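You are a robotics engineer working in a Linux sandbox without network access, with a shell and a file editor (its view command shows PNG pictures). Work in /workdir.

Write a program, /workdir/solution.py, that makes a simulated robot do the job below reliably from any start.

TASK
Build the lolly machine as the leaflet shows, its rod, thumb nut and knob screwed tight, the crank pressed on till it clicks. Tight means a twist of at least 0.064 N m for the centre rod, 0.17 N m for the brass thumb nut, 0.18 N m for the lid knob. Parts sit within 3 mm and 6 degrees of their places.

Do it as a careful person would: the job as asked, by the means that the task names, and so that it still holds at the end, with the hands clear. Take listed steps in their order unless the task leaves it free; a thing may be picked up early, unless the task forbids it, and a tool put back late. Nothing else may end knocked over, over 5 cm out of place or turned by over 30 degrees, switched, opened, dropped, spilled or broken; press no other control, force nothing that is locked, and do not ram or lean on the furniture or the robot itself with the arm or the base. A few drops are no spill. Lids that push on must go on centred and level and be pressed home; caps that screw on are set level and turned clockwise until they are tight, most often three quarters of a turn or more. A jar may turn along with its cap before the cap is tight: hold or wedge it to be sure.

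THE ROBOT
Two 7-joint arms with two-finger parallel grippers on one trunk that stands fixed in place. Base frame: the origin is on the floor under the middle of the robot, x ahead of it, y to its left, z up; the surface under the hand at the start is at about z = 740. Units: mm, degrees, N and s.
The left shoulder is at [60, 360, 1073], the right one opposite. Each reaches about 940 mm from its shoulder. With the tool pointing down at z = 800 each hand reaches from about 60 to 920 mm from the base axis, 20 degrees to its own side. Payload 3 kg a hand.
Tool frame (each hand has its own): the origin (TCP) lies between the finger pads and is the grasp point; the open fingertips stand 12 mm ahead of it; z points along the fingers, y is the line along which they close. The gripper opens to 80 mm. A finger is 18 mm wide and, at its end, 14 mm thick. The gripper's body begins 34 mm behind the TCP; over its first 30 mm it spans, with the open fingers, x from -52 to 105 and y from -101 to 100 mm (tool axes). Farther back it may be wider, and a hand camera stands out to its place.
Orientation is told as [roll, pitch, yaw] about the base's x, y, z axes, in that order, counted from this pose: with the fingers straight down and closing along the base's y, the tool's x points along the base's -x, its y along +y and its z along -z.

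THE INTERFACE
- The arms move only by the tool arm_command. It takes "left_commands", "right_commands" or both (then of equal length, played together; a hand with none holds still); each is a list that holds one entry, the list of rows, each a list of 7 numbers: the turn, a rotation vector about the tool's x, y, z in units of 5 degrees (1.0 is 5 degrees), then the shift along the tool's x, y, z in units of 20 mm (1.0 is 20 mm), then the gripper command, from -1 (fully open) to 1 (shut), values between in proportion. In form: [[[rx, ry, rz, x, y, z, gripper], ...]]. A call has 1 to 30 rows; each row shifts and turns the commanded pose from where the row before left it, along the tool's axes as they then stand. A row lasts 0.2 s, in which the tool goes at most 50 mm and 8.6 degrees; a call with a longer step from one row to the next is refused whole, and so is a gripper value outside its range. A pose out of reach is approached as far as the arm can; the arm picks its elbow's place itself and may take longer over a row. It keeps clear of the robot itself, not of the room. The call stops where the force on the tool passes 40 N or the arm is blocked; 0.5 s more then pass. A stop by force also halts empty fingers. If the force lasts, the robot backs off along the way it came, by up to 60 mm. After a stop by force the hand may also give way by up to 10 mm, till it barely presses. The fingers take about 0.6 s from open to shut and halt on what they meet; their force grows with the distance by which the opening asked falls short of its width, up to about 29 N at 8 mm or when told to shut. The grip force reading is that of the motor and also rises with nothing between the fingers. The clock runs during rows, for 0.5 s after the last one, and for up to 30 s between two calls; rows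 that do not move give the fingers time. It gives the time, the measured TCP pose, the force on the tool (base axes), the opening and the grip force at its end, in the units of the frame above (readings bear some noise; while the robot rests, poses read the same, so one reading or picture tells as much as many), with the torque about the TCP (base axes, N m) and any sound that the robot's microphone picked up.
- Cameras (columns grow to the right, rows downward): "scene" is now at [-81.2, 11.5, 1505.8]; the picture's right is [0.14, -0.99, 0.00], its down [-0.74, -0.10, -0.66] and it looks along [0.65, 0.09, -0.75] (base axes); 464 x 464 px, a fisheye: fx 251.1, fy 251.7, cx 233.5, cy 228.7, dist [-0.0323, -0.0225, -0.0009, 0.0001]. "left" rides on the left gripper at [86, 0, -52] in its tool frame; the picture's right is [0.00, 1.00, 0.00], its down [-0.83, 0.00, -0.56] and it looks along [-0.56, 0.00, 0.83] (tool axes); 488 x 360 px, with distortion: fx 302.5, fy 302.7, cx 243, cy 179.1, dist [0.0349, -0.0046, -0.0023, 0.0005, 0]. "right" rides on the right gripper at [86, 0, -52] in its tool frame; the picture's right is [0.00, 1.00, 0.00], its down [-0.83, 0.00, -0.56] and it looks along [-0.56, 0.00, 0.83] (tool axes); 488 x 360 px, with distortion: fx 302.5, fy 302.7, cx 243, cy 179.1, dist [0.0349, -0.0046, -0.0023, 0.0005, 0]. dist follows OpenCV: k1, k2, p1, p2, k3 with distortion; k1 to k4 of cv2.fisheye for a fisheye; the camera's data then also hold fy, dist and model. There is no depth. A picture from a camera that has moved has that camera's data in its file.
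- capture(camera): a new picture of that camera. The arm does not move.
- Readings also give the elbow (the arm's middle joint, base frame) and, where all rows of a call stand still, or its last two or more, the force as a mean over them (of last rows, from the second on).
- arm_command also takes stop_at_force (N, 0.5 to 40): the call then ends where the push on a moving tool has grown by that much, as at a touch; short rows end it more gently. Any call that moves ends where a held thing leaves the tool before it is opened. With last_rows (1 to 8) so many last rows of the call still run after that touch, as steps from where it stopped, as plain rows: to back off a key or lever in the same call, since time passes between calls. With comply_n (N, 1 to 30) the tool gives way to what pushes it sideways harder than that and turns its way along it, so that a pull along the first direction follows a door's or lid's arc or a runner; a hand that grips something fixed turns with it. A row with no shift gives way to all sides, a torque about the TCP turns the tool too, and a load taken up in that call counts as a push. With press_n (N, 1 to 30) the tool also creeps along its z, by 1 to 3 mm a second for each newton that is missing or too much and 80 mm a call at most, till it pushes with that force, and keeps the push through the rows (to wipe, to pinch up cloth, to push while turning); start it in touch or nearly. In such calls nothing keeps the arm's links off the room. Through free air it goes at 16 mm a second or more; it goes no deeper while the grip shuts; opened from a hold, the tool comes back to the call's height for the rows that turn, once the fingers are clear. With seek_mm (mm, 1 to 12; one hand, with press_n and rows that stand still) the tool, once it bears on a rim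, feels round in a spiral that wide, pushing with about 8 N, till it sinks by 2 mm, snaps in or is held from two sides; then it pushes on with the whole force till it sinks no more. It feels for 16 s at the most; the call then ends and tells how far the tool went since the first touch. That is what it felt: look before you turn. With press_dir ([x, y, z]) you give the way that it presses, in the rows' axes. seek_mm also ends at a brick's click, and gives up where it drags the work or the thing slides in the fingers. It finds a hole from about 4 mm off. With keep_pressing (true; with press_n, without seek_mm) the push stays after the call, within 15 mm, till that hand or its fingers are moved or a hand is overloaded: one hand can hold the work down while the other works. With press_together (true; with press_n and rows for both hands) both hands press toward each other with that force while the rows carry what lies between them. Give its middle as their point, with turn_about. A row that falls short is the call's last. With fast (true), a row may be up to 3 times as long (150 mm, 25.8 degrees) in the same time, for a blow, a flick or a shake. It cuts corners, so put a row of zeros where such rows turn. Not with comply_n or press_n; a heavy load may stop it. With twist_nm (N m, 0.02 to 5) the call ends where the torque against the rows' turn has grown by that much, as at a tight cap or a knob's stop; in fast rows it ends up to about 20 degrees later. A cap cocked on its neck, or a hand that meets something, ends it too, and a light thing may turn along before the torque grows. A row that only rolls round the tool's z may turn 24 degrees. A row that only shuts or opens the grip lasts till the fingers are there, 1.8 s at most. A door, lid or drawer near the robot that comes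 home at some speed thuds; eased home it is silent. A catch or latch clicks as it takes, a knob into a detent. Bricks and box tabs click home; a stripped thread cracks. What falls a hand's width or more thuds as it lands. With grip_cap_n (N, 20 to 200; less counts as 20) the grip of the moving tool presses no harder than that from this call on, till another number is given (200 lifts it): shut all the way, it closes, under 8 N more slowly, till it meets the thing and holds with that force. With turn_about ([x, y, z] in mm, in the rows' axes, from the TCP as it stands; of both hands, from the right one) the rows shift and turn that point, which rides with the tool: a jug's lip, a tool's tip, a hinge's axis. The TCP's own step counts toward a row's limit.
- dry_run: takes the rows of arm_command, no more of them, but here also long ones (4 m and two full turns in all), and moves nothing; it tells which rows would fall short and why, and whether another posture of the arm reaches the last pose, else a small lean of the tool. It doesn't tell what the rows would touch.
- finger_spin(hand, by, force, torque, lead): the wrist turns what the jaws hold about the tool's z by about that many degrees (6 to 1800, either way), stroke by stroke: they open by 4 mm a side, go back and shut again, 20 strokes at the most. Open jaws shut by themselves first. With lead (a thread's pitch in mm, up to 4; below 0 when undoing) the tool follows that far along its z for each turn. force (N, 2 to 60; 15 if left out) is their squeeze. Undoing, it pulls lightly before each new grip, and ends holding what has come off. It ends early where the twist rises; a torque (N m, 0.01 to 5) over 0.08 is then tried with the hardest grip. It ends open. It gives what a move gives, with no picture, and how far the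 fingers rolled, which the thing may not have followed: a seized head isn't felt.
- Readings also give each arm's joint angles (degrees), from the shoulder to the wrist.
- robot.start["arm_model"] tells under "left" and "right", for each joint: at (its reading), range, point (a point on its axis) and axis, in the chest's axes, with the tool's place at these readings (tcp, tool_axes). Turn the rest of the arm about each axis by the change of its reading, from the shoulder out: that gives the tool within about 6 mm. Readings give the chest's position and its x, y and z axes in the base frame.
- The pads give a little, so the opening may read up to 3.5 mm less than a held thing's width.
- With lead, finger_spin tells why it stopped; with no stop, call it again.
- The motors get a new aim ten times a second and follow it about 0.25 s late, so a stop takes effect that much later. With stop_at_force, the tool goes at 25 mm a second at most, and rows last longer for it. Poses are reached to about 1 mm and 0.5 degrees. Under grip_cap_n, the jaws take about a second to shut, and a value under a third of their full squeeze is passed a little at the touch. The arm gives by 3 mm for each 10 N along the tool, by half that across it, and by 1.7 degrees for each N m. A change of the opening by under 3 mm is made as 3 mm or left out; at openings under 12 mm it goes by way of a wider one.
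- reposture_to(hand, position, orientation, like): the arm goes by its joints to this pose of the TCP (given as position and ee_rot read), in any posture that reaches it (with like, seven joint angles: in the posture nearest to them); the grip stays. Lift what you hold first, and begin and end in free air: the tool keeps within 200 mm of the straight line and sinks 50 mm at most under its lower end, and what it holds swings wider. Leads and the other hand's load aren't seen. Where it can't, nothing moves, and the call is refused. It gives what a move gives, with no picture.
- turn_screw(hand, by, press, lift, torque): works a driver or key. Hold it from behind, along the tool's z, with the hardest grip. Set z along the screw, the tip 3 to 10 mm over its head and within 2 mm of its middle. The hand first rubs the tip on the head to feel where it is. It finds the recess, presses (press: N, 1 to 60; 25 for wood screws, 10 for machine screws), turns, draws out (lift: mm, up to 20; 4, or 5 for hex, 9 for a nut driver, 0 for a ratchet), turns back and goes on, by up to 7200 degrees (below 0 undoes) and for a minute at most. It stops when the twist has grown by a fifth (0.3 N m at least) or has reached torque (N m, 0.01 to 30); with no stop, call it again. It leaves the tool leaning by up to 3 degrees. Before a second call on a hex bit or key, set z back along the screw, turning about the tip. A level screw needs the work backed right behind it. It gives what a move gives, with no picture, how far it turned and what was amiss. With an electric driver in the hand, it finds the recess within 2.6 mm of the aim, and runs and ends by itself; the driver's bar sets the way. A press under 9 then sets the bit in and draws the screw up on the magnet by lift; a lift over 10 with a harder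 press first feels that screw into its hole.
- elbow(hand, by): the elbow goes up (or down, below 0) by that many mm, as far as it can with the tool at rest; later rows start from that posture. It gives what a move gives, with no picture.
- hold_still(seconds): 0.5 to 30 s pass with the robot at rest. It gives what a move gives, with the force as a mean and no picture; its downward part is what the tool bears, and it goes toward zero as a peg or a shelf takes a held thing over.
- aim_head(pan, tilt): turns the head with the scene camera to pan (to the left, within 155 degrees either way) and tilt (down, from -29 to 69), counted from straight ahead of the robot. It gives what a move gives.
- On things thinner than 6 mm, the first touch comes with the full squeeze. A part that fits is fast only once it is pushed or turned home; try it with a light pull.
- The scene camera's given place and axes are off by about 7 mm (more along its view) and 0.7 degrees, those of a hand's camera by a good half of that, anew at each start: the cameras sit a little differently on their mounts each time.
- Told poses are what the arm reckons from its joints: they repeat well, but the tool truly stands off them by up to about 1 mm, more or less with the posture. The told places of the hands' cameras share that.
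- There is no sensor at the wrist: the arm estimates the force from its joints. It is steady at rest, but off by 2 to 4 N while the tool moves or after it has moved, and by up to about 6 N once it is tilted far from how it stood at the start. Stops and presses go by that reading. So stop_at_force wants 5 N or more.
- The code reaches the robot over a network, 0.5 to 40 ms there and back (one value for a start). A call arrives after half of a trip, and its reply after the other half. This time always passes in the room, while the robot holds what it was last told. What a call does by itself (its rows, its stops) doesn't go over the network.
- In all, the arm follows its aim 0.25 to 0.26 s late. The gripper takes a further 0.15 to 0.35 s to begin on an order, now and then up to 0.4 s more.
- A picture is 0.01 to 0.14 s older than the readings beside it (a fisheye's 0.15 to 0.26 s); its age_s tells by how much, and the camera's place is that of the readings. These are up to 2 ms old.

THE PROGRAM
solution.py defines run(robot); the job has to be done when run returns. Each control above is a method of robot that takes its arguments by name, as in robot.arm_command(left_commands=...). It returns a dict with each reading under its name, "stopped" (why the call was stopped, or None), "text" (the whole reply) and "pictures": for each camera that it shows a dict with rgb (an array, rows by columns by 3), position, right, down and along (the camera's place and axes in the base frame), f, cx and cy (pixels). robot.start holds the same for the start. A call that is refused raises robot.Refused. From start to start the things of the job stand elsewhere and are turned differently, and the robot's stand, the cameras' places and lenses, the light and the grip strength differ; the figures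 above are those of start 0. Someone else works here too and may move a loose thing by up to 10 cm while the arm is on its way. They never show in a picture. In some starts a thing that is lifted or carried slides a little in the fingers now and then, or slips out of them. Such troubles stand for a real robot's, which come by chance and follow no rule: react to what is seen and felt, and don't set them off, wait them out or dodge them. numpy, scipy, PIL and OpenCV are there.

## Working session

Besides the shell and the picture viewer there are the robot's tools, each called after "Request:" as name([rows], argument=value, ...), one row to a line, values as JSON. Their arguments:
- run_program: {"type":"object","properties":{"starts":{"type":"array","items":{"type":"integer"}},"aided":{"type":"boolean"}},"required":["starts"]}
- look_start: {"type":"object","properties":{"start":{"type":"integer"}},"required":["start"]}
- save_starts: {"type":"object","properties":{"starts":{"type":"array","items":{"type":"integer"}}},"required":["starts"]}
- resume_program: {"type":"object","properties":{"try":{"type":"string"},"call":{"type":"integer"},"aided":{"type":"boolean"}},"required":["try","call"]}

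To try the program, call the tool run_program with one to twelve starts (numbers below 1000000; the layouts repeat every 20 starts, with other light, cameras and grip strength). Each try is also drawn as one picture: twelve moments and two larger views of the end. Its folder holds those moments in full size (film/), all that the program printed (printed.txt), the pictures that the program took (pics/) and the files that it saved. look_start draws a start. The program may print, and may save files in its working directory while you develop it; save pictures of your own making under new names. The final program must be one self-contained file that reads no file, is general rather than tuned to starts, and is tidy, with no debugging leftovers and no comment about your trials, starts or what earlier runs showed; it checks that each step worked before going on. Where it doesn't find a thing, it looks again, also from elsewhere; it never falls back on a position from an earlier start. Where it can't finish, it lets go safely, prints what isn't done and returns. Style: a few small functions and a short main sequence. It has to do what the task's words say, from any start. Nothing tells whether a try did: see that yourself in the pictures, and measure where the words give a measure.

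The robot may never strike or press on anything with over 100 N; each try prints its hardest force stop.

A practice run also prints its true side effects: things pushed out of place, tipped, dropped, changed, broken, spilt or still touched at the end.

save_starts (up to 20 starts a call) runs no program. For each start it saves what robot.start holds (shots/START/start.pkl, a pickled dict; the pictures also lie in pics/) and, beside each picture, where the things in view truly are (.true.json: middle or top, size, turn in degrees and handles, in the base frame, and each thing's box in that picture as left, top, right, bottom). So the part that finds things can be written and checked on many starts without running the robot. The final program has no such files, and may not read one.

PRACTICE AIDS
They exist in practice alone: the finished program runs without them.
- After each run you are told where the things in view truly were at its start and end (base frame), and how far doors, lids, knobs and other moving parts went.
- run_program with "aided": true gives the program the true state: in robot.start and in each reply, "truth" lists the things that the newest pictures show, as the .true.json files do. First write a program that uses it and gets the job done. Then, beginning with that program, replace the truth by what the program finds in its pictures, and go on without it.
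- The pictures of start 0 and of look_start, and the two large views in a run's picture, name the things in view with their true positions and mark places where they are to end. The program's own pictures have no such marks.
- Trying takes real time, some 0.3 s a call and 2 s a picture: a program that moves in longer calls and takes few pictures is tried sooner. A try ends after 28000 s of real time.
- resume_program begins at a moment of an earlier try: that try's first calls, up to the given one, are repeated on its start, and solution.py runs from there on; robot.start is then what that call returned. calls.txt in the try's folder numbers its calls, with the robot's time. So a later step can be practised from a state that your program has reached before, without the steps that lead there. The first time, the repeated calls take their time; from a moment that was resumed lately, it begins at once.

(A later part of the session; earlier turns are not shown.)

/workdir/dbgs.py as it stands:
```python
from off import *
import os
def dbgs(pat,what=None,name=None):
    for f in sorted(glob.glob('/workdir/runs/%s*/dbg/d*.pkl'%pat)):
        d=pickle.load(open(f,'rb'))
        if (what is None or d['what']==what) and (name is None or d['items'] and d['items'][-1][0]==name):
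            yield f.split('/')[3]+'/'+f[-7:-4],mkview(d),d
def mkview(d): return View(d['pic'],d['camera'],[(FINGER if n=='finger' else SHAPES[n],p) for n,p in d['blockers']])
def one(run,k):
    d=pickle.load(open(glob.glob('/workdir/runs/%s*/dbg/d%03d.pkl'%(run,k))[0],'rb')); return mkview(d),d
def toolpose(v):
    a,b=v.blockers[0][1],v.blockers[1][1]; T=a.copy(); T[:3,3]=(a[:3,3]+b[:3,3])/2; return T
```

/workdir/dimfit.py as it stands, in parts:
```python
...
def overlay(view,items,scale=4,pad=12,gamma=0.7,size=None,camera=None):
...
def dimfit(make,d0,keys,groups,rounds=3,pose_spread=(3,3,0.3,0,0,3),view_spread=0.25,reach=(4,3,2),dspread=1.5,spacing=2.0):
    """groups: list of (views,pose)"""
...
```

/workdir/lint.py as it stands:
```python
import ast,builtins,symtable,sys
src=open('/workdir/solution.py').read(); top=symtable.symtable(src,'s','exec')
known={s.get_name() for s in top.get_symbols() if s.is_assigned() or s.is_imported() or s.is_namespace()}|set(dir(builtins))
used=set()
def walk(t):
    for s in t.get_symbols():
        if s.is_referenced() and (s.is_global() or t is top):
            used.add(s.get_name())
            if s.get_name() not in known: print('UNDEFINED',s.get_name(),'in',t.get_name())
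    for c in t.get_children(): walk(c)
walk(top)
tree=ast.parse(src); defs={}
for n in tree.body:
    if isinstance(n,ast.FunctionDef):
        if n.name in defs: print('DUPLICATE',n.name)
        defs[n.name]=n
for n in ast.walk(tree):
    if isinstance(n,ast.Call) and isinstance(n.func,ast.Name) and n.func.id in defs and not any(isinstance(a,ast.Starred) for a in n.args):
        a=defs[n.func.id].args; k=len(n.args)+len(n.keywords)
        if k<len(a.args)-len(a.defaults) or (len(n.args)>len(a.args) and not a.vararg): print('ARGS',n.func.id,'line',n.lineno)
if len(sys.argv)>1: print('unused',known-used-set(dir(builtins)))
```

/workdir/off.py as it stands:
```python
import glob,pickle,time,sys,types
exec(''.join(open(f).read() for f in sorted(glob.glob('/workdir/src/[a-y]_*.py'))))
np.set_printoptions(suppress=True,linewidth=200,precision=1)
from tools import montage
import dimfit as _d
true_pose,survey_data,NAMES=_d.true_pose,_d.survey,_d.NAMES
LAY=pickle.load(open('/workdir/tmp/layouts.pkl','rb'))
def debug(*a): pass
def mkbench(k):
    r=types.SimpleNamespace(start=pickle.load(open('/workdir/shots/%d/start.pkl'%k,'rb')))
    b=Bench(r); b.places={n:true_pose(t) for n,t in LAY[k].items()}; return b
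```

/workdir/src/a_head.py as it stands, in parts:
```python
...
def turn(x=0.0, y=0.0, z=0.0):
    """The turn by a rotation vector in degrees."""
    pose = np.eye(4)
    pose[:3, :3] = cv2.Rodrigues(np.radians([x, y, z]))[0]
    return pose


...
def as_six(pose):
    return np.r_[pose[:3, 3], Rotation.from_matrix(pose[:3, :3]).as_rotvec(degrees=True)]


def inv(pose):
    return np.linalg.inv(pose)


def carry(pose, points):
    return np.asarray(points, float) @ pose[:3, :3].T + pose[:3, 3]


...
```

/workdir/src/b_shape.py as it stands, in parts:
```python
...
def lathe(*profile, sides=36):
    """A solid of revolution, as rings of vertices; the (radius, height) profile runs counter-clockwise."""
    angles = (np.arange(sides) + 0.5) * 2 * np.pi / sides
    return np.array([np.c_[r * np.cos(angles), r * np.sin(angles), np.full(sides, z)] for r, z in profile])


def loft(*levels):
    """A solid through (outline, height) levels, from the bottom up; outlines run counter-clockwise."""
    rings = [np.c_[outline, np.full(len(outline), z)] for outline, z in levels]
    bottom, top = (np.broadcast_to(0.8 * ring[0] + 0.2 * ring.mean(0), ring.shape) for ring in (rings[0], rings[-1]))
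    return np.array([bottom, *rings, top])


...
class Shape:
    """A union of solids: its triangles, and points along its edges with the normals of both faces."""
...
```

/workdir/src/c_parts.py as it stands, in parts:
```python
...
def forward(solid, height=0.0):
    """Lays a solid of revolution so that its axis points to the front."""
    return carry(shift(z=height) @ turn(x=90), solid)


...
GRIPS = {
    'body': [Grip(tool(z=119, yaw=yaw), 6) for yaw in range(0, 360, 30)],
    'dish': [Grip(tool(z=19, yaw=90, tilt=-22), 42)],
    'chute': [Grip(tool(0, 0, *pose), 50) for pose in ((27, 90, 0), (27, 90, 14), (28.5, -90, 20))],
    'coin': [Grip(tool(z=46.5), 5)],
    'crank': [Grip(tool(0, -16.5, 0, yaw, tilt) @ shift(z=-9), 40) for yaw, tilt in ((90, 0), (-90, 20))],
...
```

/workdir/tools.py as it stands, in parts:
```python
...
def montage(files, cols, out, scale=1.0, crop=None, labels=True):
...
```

```bash
cd /workdir && cat > grp.py_ <<'E'
E
rm grp.py_; cat > groups.py <<'E'
from dbgs import *
import dimfit as D
def groups_of(name,pat,most=6):
    """(views,pose,kind) from the first take of each run"""
    out=[]
    for r in sorted(glob.glob('/workdir/runs/%s*'%pat)):
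        r=os.path.basename(r); M=list(dbgs(r,'measure',name)); L=list(dbgs(r,'load',name))
        if len(M)<2 or not L: continue
        out.append(([M[0][1],M[1][1]],M[1][2]['items'][0][1],'table'))
        f,v,d=L[0]; T=toolpose(v); g=min(GRIPS[name],key=lambda g:np.linalg.norm(as_six(inv(T)@d['items'][0][1]@g.pose)))
        if abs(as_six(inv(T)@d['items'][0][1]@g.pose)[4])<6 and abs(d['truth'][name]['tilt']%90-45)>40: out.append(([v],T@inv(g.pose),'hand'))
        if len(out)>=2*most: break
    return out
def look(make,d,G,poses,cols=4,n=12,rounding=None):
    sh=Shape(*make(**d),rounding=d.get('rd',0) if rounding is None else rounding)
    montage([D.overlay(v,[(sh,p)],size=380) for g,p in zip(G,poses) for v in g[0]][:n],cols,'/workdir/tmp/m.png')
E
cat > tmp/f5.py <<'E'
from groups import *
def rounded(x0,x1,y0,y1,r,n=4):
    a=np.linspace(0,np.pi/2,n+1)
    return np.concatenate([np.c_[x+r*np.cos(a+k*np.pi/2),y+r*np.sin(a+k*np.pi/2)] for k,(x,y) in enumerate([(x1-r,y1-r),(x0+r,y1-r),(x0+r,y0+r),(x1-r,y0+r)])])
def crank(w,y1,h,r,rb,R,L,y0=-22):
    return [carry(turn(y=90),loft((rounded(-h,h,y0,y1,r),-w),(rounded(-h,h,y0,y1,r),w))),forward(lathe((rb,L),(rb,0),(R,0),(R,L),(0,L)))]
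G=groups_of('crank','03[34]')
d,P=D.dimfit(crank,dict(w=19.8,y1=-11,h=4.9,r=1.8,rb=3.6,R=7.6,L=9),['y1','h','r','rb','R','L'],[g[:2] for g in G],pose_spread=(1,1,0.1,0.3,0.1,1),view_spread=0.25)
print([as_six(inv(g[1])@p).round(1).tolist() for g,p in zip(G,P)])
look(crank,d,G,P)
E
python3 - < tmp/f5.py 2>&1 | grep -v shares
```

```text
{'w': 19.8, 'y1': -9.22, 'h': 4.27, 'r': 1.95, 'rb': 4.22, 'R': 7.94, 'L': 9.42}
[[-0.1, -0.8, -0.0, 0.0, 0.0, -0.6], [-0.0, -1.1, -0.0, 0.1, 0.0, -0.1], [0.1, -0.9, 0.0, 0.0, -0.0, 0.3], [0.0, -0.0, -0.0, 0.0, -0.0, 0.0], [0.2, -0.7, -0.0, 0.2, -0.0, -0.5], [-0.1, -0.8, 0.0, -0.0, 0.0, 0.0], [0.2, 0.0, 0.0, 0.0, 0.0, 0.1]]
```

View /workdir/tmp/m.png

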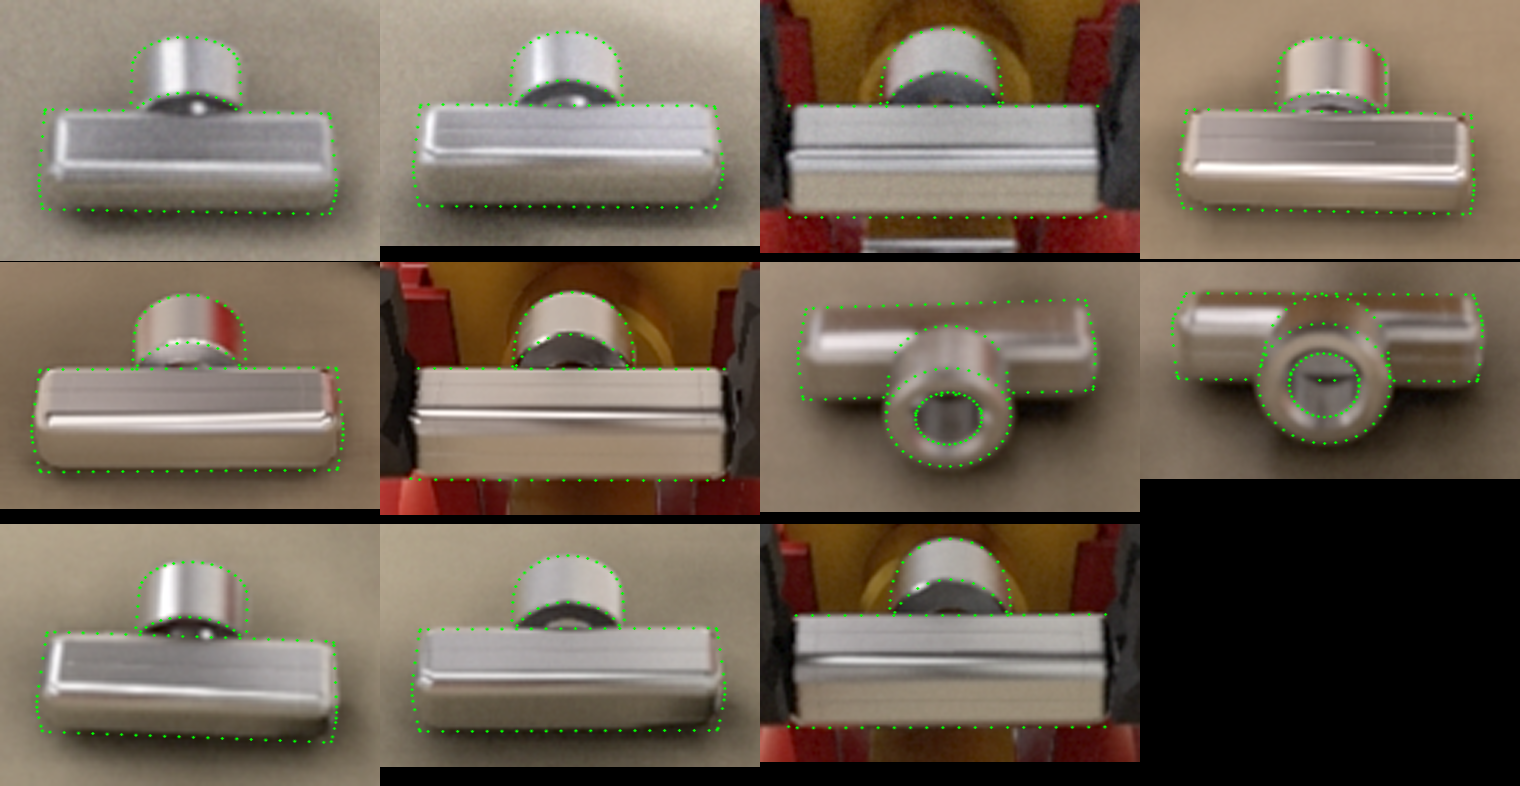

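```bash
cd /workdir && wc -l src/* dev/* && cat build.sh && ls
```

```text
   94 src/a_head.py
  121 src/b_shape.py
  105 src/c_parts.py
  165 src/d_view.py
   77 src/e_arm.py
  107 src/f_hand.py
  107 src/g_bench.py
  130 src/h_locate.py
   99 src/i_find.py
  145 src/j_plan.py
   71 src/k_handle.py
  216 src/l_build.py
   49 dev/base0.py
   27 dev/common.py
   18 dev/e1.py
   31 dev/e2.py
   27 dev/e3.py
   29 dev/e4.py
   36 dev/e5.py
   16 dev/e6.py
    7 dev/e7.py
   12 dev/e8.py
    7 dev/e9.py
   56 dev/h.py
   14 dev/m1.py
 1766 total
#!/bin/bash
# build.sh dev/eN.py : dev build with harness
cd /workdir; cat src/[a-y]_*.py dev/h.py "$@" > solution.py; python3 -m py_compile solution.py
python3 lint.py
__pycache__
ba0.py
build.sh
dbgs.py
dev
dimfit.py
ed.py
ev
geo.py
groups.py
layouts.py
lg
lint.py
lr
meas.py
mk.py
off.py
old
pics
runs
shots
show.py
solution.py
src
start0
sv.py
tmp
tools.py
```

```bash
cd /workdir && cat src/a_* src/b_* src/c_*
```

```text
"""Builds the lolly machine with two arms.

Poses are 4x4 matrices in the base frame, in mm. Parts are found by colour, then measured by fitting the
edges of their models to hand-camera pictures: on the table before each grip, in the fingers before each
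insertion, and in the machine afterwards.
"""
import collections
import copy
import functools
import itertools

import cv2
import numpy as np
from scipy.spatial import ConvexHull
from scipy.spatial.transform import Rotation, Slerp

TABLE = 740.0
UP = np.array([0.0, 0.0, 1.0])
DOWN = np.diag([-1.0, 1.0, -1.0, 1.0])


# ---------------------------------------------------------------- poses

def unit(v):
    return v / np.maximum(np.linalg.norm(v, axis=-1, keepdims=True), 1e-9)


def shift(x=0.0, y=0.0, z=0.0):
    pose = np.eye(4)
    pose[:3, 3] = x, y, z
    return pose


def turn(x=0.0, y=0.0, z=0.0):
    """The turn by a rotation vector in degrees."""
    pose = np.eye(4)
    pose[:3, :3] = cv2.Rodrigues(np.radians([x, y, z]))[0]
    return pose


def nudge(six):
    return shift(*six[:3]) @ turn(*six[3:])


def as_six(pose):
    return np.r_[pose[:3, 3], Rotation.from_matrix(pose[:3, :3]).as_rotvec(degrees=True)]


def inv(pose):
    return np.linalg.inv(pose)


def carry(pose, points):
    return np.asarray(points, float) @ pose[:3, :3].T + pose[:3, 3]


def yaw_of(pose):
    return np.degrees(np.arctan2(pose[1, 0], pose[0, 0]))


def wrap(angle):
    return (angle + 180) % 360 - 180


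def on_table(x, y, yaw=0.0):
    return shift(x, y, TABLE) @ turn(z=yaw)


def tool(x=0.0, y=0.0, z=0.0, yaw=0.0, tilt=0.0):
    """A tool pose. At yaw 0 the camera is on the -x side; a positive tilt brings it up over the fingers."""
    return shift(x, y, z) @ turn(z=yaw) @ turn(y=tilt) @ DOWN


def between(poses, marks, wanted):
    """Interpolates poses that stand at rising marks."""
    poses = np.array(poses)
    result = np.tile(np.eye(4), (len(wanted), 1, 1))
    result[:, :3, :3] = Slerp(marks, Rotation.from_matrix(poses[:, :3, :3]))(np.minimum(wanted, marks[-1])).as_matrix()
    result[:, :3, 3] = np.transpose([np.interp(wanted, marks, column) for column in poses[:, :3, 3].T])
    return result


def grid(*steps):
    """All nudges made of the given lists of three shifts and three turns."""
    six = np.array(list(itertools.product(*steps, *[[0.0]] * (6 - len(steps)))))
    poses = np.tile(np.eye(4), (len(six), 1, 1))
    poses[:, :3, 3], poses[:, :3, :3] = six[:, :3], Rotation.from_rotvec(six[:, 3:], degrees=True).as_matrix()
    return poses


def span(half, step):
    return np.arange(-half, half + step / 2, step)


# ---------------------------------------------------------------- solid models

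def lathe(*profile, sides=36):
    """A solid of revolution, as rings of vertices; the (radius, height) profile runs counter-clockwise."""
    angles = (np.arange(sides) + 0.5) * 2 * np.pi / sides
    return np.array([np.c_[r * np.cos(angles), r * np.sin(angles), np.full(sides, z)] for r, z in profile])


def loft(*levels):
    """A solid through (outline, height) levels, from the bottom up; outlines run counter-clockwise."""
    rings = [np.c_[outline, np.full(len(outline), z)] for outline, z in levels]
    bottom, top = (np.broadcast_to(0.8 * ring[0] + 0.2 * ring.mean(0), ring.shape) for ring in (rings[0], rings[-1]))
    return np.array([bottom, *rings, top])


def rectangle(x0, x1, y0, y1):
    return np.array([(x0, y0), (x1, y0), (x1, y1), (x0, y1)], float)


def box(x0, x1, y0, y1, z0, z1):
    return loft((rectangle(x0, x1, y0, y1), z0), (rectangle(x0, x1, y0, y1), z1))


def squircle(half, power=4.0, sides=40):
    angles = (np.arange(sides) + 0.5) * 2 * np.pi / sides
    rays = np.c_[np.cos(angles), np.sin(angles)]
    return half * rays / (np.abs(rays) ** power).sum(1, keepdims=True) ** (1 / power)


def mirrored(solid):
    return [solid, solid[:, ::-1] * (-1, 1, 1)]


class Shape:
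    """A union of solids: its triangles, and points along its edges with the normals of both faces."""

    def __init__(self, *solids, rounding=0.0, spacing=2.0):
        edges, triangles = [], []
        for rings in solids:
            following = np.roll(rings, -1, 1)
            a, b, c, d = rings[:-1], following[:-1], following[1:], rings[1:]
            normal = unit(np.cross(c - a, d - b))
            first = 0 if np.allclose(rings[0], rings[-1]) else 1
            edges += [np.stack([a, b, normal, np.roll(normal, 1, 0)], -2)[first:].reshape(-1, 4, 3),
                      np.stack([a, d, normal, np.roll(normal, 1, 1)], -2).reshape(-1, 4, 3)]
            triangles += [np.stack(corners, -2).reshape(-1, 3, 3) for corners in ((a, b, c), (a, c, d))]
        rounding = np.repeat(np.repeat(np.broadcast_to(rounding, len(solids)), 2), [len(group) for group in edges])
        edges, triangles = np.concatenate(edges), np.concatenate(triangles)
        area = np.linalg.norm(np.cross(triangles[:, 1] - triangles[:, 0], triangles[:, 2] - triangles[:, 0]), axis=1)
        self.triangles = triangles[area > 1e-6]
        length = np.linalg.norm(edges[:, 1] - edges[:, 0], axis=1)
        flat = (edges[:, 2] * edges[:, 3]).sum(1)
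        count = np.where((length > 1e-6) & (flat < 0.9999), np.maximum(np.round(length / spacing), 1), 0).astype(int)
        which = np.repeat(np.arange(len(edges)), count)
        along = (np.arange(len(which)) - np.repeat(np.cumsum(count) - count, count) + 0.5) / count[which]
        run = edges[which, 1] - edges[which, 0]
        self.points, self.tangents = edges[which, 0] + run * along[:, None], unit(run)
        self.normals, self.sharp, self.rounding = edges[which, 2:], flat[which] < 0.88, rounding[which, None]
        self.corners = self.normals.sum(1) / np.maximum(1 + flat[which, None], 0.5)
        vertices = self.triangles.reshape(-1, 3)
        self.hull = vertices[ConvexHull(vertices).vertices]
        self.middle = (self.points.min(0) + self.points.max(0)) / 2
        self.radius = np.linalg.norm(self.points - self.middle, axis=1).max()

    def scatter(self, count, up=None):
        """Points strewn over the surface, or over the faces that are turned up."""
        a, b, c = np.moveaxis(self.triangles, 1, 0)
        normals, random = np.cross(b - a, c - a), np.random.default_rng(0)
        area = np.linalg.norm(normals, axis=1) * (1 if up is None else np.maximum(unit(normals) @ up, 0) ** 2)
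        return (random.dirichlet((1, 1, 1), (count, 1)) @ random.choice(self.triangles, count, p=area / area.sum()))[:, 0]

    def spread_points(self):
        """A few points that cover the shape evenly."""
        chosen = self.points[:1]
        for _ in range(int(8 + self.radius / 3)):
            chosen = np.r_[chosen, [self.points[np.linalg.norm(self.points[:, None] - chosen, axis=2).min(1).argmax()]]]
        return chosen

    def outline(self, pose):
        """The creases and contours that face the origin: their points, tangents, and points just off them."""
        sight = unit(inv(pose)[:3, 3] - self.points)
        facing = np.einsum('nij,nj->ni', self.normals, sight) > 0.02
        contour = facing[:, 0] != facing[:, 1]
        seen = contour | (facing[:, 0] & self.sharp)
        points, tangents, corners = self.points[seen], self.tangents[seen], self.corners[seen]
        aside = unit(np.cross(sight[seen], tangents))
        jut = (corners * aside).sum(1, keepdims=True) * contour[seen, None]
        return points - self.rounding[seen] * (jut - np.sign(jut)) * aside, tangents, points + 0.2 * corners


def hidden(points, blockers):
    """Which points lie behind one of the (shape, pose) blockers, seen from the origin."""
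    result, directions = np.zeros(len(points), bool), unit(points)
    for shape, pose in blockers:
        near = ~result & (np.linalg.norm(np.cross(directions, carry(pose, shape.middle)), axis=1) < shape.radius + 1)
        if near.any():
            a, b, c = np.moveaxis(carry(pose, shape.triangles), 1, 0).astype(np.float32)
            normal = np.cross(b - a, c - a)
            depth = (normal * a).sum(1)
            a, b, c, normal, depth = (v[depth < 0] for v in (a, b, c, normal, depth))
            rays = points[near].astype(np.float32)
            covered = rays @ normal.T < depth
            for p, q in ((a, b), (b, c), (c, a)):
                covered &= rays @ np.cross(p, q).T <= 0
            result[near] = covered.any(1)
    return result


class Wire:
    """Straight edges that hide nothing and show from any side."""
    middle, radius = np.zeros(3), -1.0

    def __init__(self, *lines):
        self.points = np.concatenate([np.linspace(a, b, 12) for a, b in lines])
        self.tangents = np.repeat(unit(np.diff(lines, axis=1))[:, 0], 12, 0)

    def outline(self, _pose):
        return self.points, self.tangents, self.points


# ---------------------------------------------------------------- the kit
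# Each part has its own frame as it sits in the machine: z up from its underside, the front toward -y.

def ring(*profile):
    return lathe(*profile, profile[0])


def forward(solid, height=0.0):
    """Lays a solid of revolution so that its axis points to the front."""
    return carry(shift(z=height) @ turn(x=90), solid)


def body_solids():
    half = [(23, -111), (28, -109), (32.3, -105), (57.3, -50.5), (57.3, 47.5), (54.3, 54.5), (47.3, 57.5)]
    foot = np.array(half + [(-x, y) for x, y in half[::-1]])
    rail = np.array([(29.8, -59.2), (29.8, -50.5), (25.8, -50.5), (25.8, -56.3), (21, -56.3), (21, -59.2)])
    return [loft((foot, 0), (foot, 7.7)),
            loft((squircle(51), 7.7), (squircle(43.2), 24.5), (squircle(39.8), 93), (squircle(33), 105)),
            box(-29.8, 29.8, -50.5, -38, 7.7, 81.8), box(-29.8, 29.8, -59.2, -50.5, 7.7, 26.5),
            *mirrored(loft((rail, 26.5), (rail, 81.8))),
            carry(shift(y=-86.3), ring((17.3, 7.7), (19.8, 7.7), (19.8, 13.4), (17.3, 13.4))),
            lathe((2.9, 105), (2.9, 116.4), (0, 116.4), sides=16)]


def globe_profile():
    angles = np.linspace(-1, 1, 13) * np.arccos(0.6)
    return [(30, 0), *zip(50 * np.cos(angles), 50 + 50 * np.sin(angles)), (30, 100), (27.1, 100), (27.1, 91)]


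def holder_solids():
    slot = [box(-29.8, 29.8, 5, 12.8, 7, 28), *mirrored(box(25.9, 29.8, -4.5, 5, 7, 28))]
    return [box(-120, 70, -24.8, 24.8, 0, 7.3), box(70, 120, -30, 30, 0, 35),
            *(solid + (x, 0, 0) for x in (-80, 10) for solid in slot)]


SHAPES = {
    'leaflet': Shape(loft((rectangle(-210, 210, -96, 96), 0), (rectangle(-210, 210, 50, 60), 265)), spacing=8),
    'holder': Shape(*holder_solids(), spacing=4),
    'body': Shape(*body_solids()),
    'dish': Shape(lathe((0, 0), (16, 0), (16.5, 8.8), (21, 17.6), (19.8, 17.6), (15.3, 8.8), (14.7, 1.9), (0, 1.9))),
    'chute': Shape(box(-25, 25, -2.3, 2.3, 0, 28), box(-13.9, 13.9, -19.5, -2.3, 22, 24),
                   *mirrored(box(11, 13.9, -19.5, -2.3, 5.6, 22)), rounding=0.5),
    'coin': Shape(box(-25, 25, -2.5, 2.5, 0, 46),
                  forward(lathe((13.1, 2.5), (13.1, 14.5), (3.6, 14.5), (3.6, 22), (0, 22)), 19), rounding=1.2),
    'crank': Shape(box(-19.8, 19.8, -22, -10.4, -4.9, 4.9),
                   forward(lathe((3.6, 10), (3.6, 0), (7.8, 0), (7.8, 10), (0, 10))), rounding=(2.4, 0.4)),
    'rod': Shape(lathe((0, 0), (6, 0), (6, 126), (3.7, 126), (3.7, 184), (0, 184), sides=20)),
    'bowl': Shape(ring((6.6, 0), (32.4, 0), (32.4, 32.5), (29, 32.5), (29, 4), (6.6, 4))),
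    'rotor': Shape(ring((6.6, 0), (27.4, 0), (27.4, 10), (10.9, 10), (10.9, 20), (6.6, 20))),
    'guard': Shape(ring((6.6, 0), (27.4, 0), (27.4, 2.6), (10.9, 2.6), (10.9, 16.8), (6.6, 16.8))),
    'seat': Shape(ring((25.3, 0), (28.5, 0), (28.5, 5.5), (34, 5.5), (34, 15.5), (30.7, 15.5), (30.7, 9.2), (25.3, 9.2))),
    'globe': Shape(lathe(*globe_profile())),
    'plate': Shape(ring((4.8, 0), (25.5, 0), (25.5, 6.2), (29.9, 6.2), (29.9, 8.9), (10.9, 8.9), (10.9, 16.9), (4.8, 16.9))),
    'nut': Shape(ring((4.2, 0), (11.7, 0), (11.7, 14.2), (4.2, 14.2))),
    'lid': Shape(ring((4.8, 0), (34, 0), (34, 11), (33.2, 16.5), (31, 21.3), (25, 26.2), (15, 30.1), (4.8, 32.2))),
    'knob': Shape(lathe((0, 0), (9.6, 0), (9.6, 6), (13.9, 6), (13.9, 18.9), (11.8, 21), (0, 21))),
}
BARE, RED, BLUE, YELLOW, BLACK, WOOD, GREY, UNSEEN = range(8)
COLOURS = dict.fromkeys(SHAPES, GREY) | {'holder': WOOD, 'body': RED, 'bowl': RED, 'lid': RED, 'guard': BLUE, 'coin': YELLOW,
                                         'rotor': YELLOW, 'nut': YELLOW, 'seat': BLACK, 'knob': BLACK}
FINGER = Shape(box(-9.3, 9.6, -0.2, 15.5, -6.8, 10.5),
               loft(*[(rectangle(-11.5, 11.5, 10, 29), z) for z in (-37, -22)], (rectangle(-9.5, 9.5, 7, 17), -6)), spacing=20)


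def pad_edges(width):
    """The straight edges of both finger pads, in the tool frame."""
    lines = np.array([((9, 1.5, 9.4), (9, 8, 9.4)), ((9, 9.35, 8.4), (9, 9.43, -4.6)),
                      ((7.5, 7.97, -6.13), (-6, 7.97, -6.13)), ((-7.56, 1.5, -6.13), (-7.56, 7, -6.13))]) + (0, width / 2, 0)
    return Wire(*lines, *lines * (1, -1, 1))


SEATS = {'dish': shift(0, -86.3, 7.7), 'chute': shift(0, -53.4, 26.5), 'coin': shift(0, -53.4, 54.5),
         'crank': shift(0, -67.2, 72.8), 'rod': shift(z=105), 'bowl': shift(z=105), 'rotor': shift(z=109),
         'guard': shift(z=129), 'seat': shift(z=132.8), 'globe': shift(z=141.9), 'plate': shift(z=235.8),
         'nut': shift(z=252.8), 'lid': shift(z=239.8), 'knob': shift(z=272)}
SLOTS = {'coin': shift(10, 2.2, 7.6) @ turn(x=2), 'rod': shift(95, 0, 6)}
REVERSIBLE = ('crank', 'globe', 'nut')
KEYED = ('leaflet', 'holder', 'body', 'chute', 'coin', 'crank')

# How a part may be held to fit it: the tool's pose in the part's frame, and the width between the pads.
Grip = collections.namedtuple('Grip', 'pose width')
GRIPS = {
    'body': [Grip(tool(z=119, yaw=yaw), 6) for yaw in range(0, 360, 30)],
    'dish': [Grip(tool(z=19, yaw=90, tilt=-22), 42)],
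    'chute': [Grip(tool(0, 0, *pose), 50) for pose in ((27, 90, 0), (27, 90, 14), (28.5, -90, 20))],
    'coin': [Grip(tool(z=46.5), 5)],
    'crank': [Grip(tool(0, -16.5, 0, yaw, tilt) @ shift(z=-9), 40) for yaw, tilt in ((90, 0), (-90, 20))],
    'rod': [Grip(tool(z=166), 7.5)],
    'bowl': [Grip(tool(0, y, 28, tilt=45) @ shift(z=-5), 3.5) for y in (-30.2, 30.2)],
    'rotor': [Grip(tool(z=23.5, tilt=45) @ shift(z=-3), 22)],
    'guard': [Grip(tool(z=17, tilt=45) @ shift(z=-3), 22)],
    'seat': [Grip(tool(0, y, 22.5, tilt=45) @ shift(z=-3), 3) for y in (-32.2, 32.2)],
    'globe': [Grip(tool(z=102, tilt=tilt) @ shift(z=-3), 60) for tilt in (-40, 40)],
    'plate': [Grip(tool(z=z, tilt=tilt), 22) for z, tilt in ((22.5, 0), (24.5, -25), (24.5, 25))],
    'nut': [Grip(tool(z=14.5), 23)],
    'lid': [Grip(tool(z=z, tilt=tilt), 68) for z, tilt in ((15, 0), (16.5, -15), (16.5, 15))],
    'knob': [Grip(tool(z=17), 28)],
}

# The room that the larger things take, as boxes (x, y, half width, half depth, top) in their frames.
BOXES = {'body': [(0, -27, 58, 85, 14), (0, -8, 46, 53, 117)],
         'holder': [(0, 0, 120, 30, 35)],
         'leaflet': [(0, -72, 212, 26, 95), (0, -22, 212, 26, 180), (0, 50, 212, 50, 268)]}
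```

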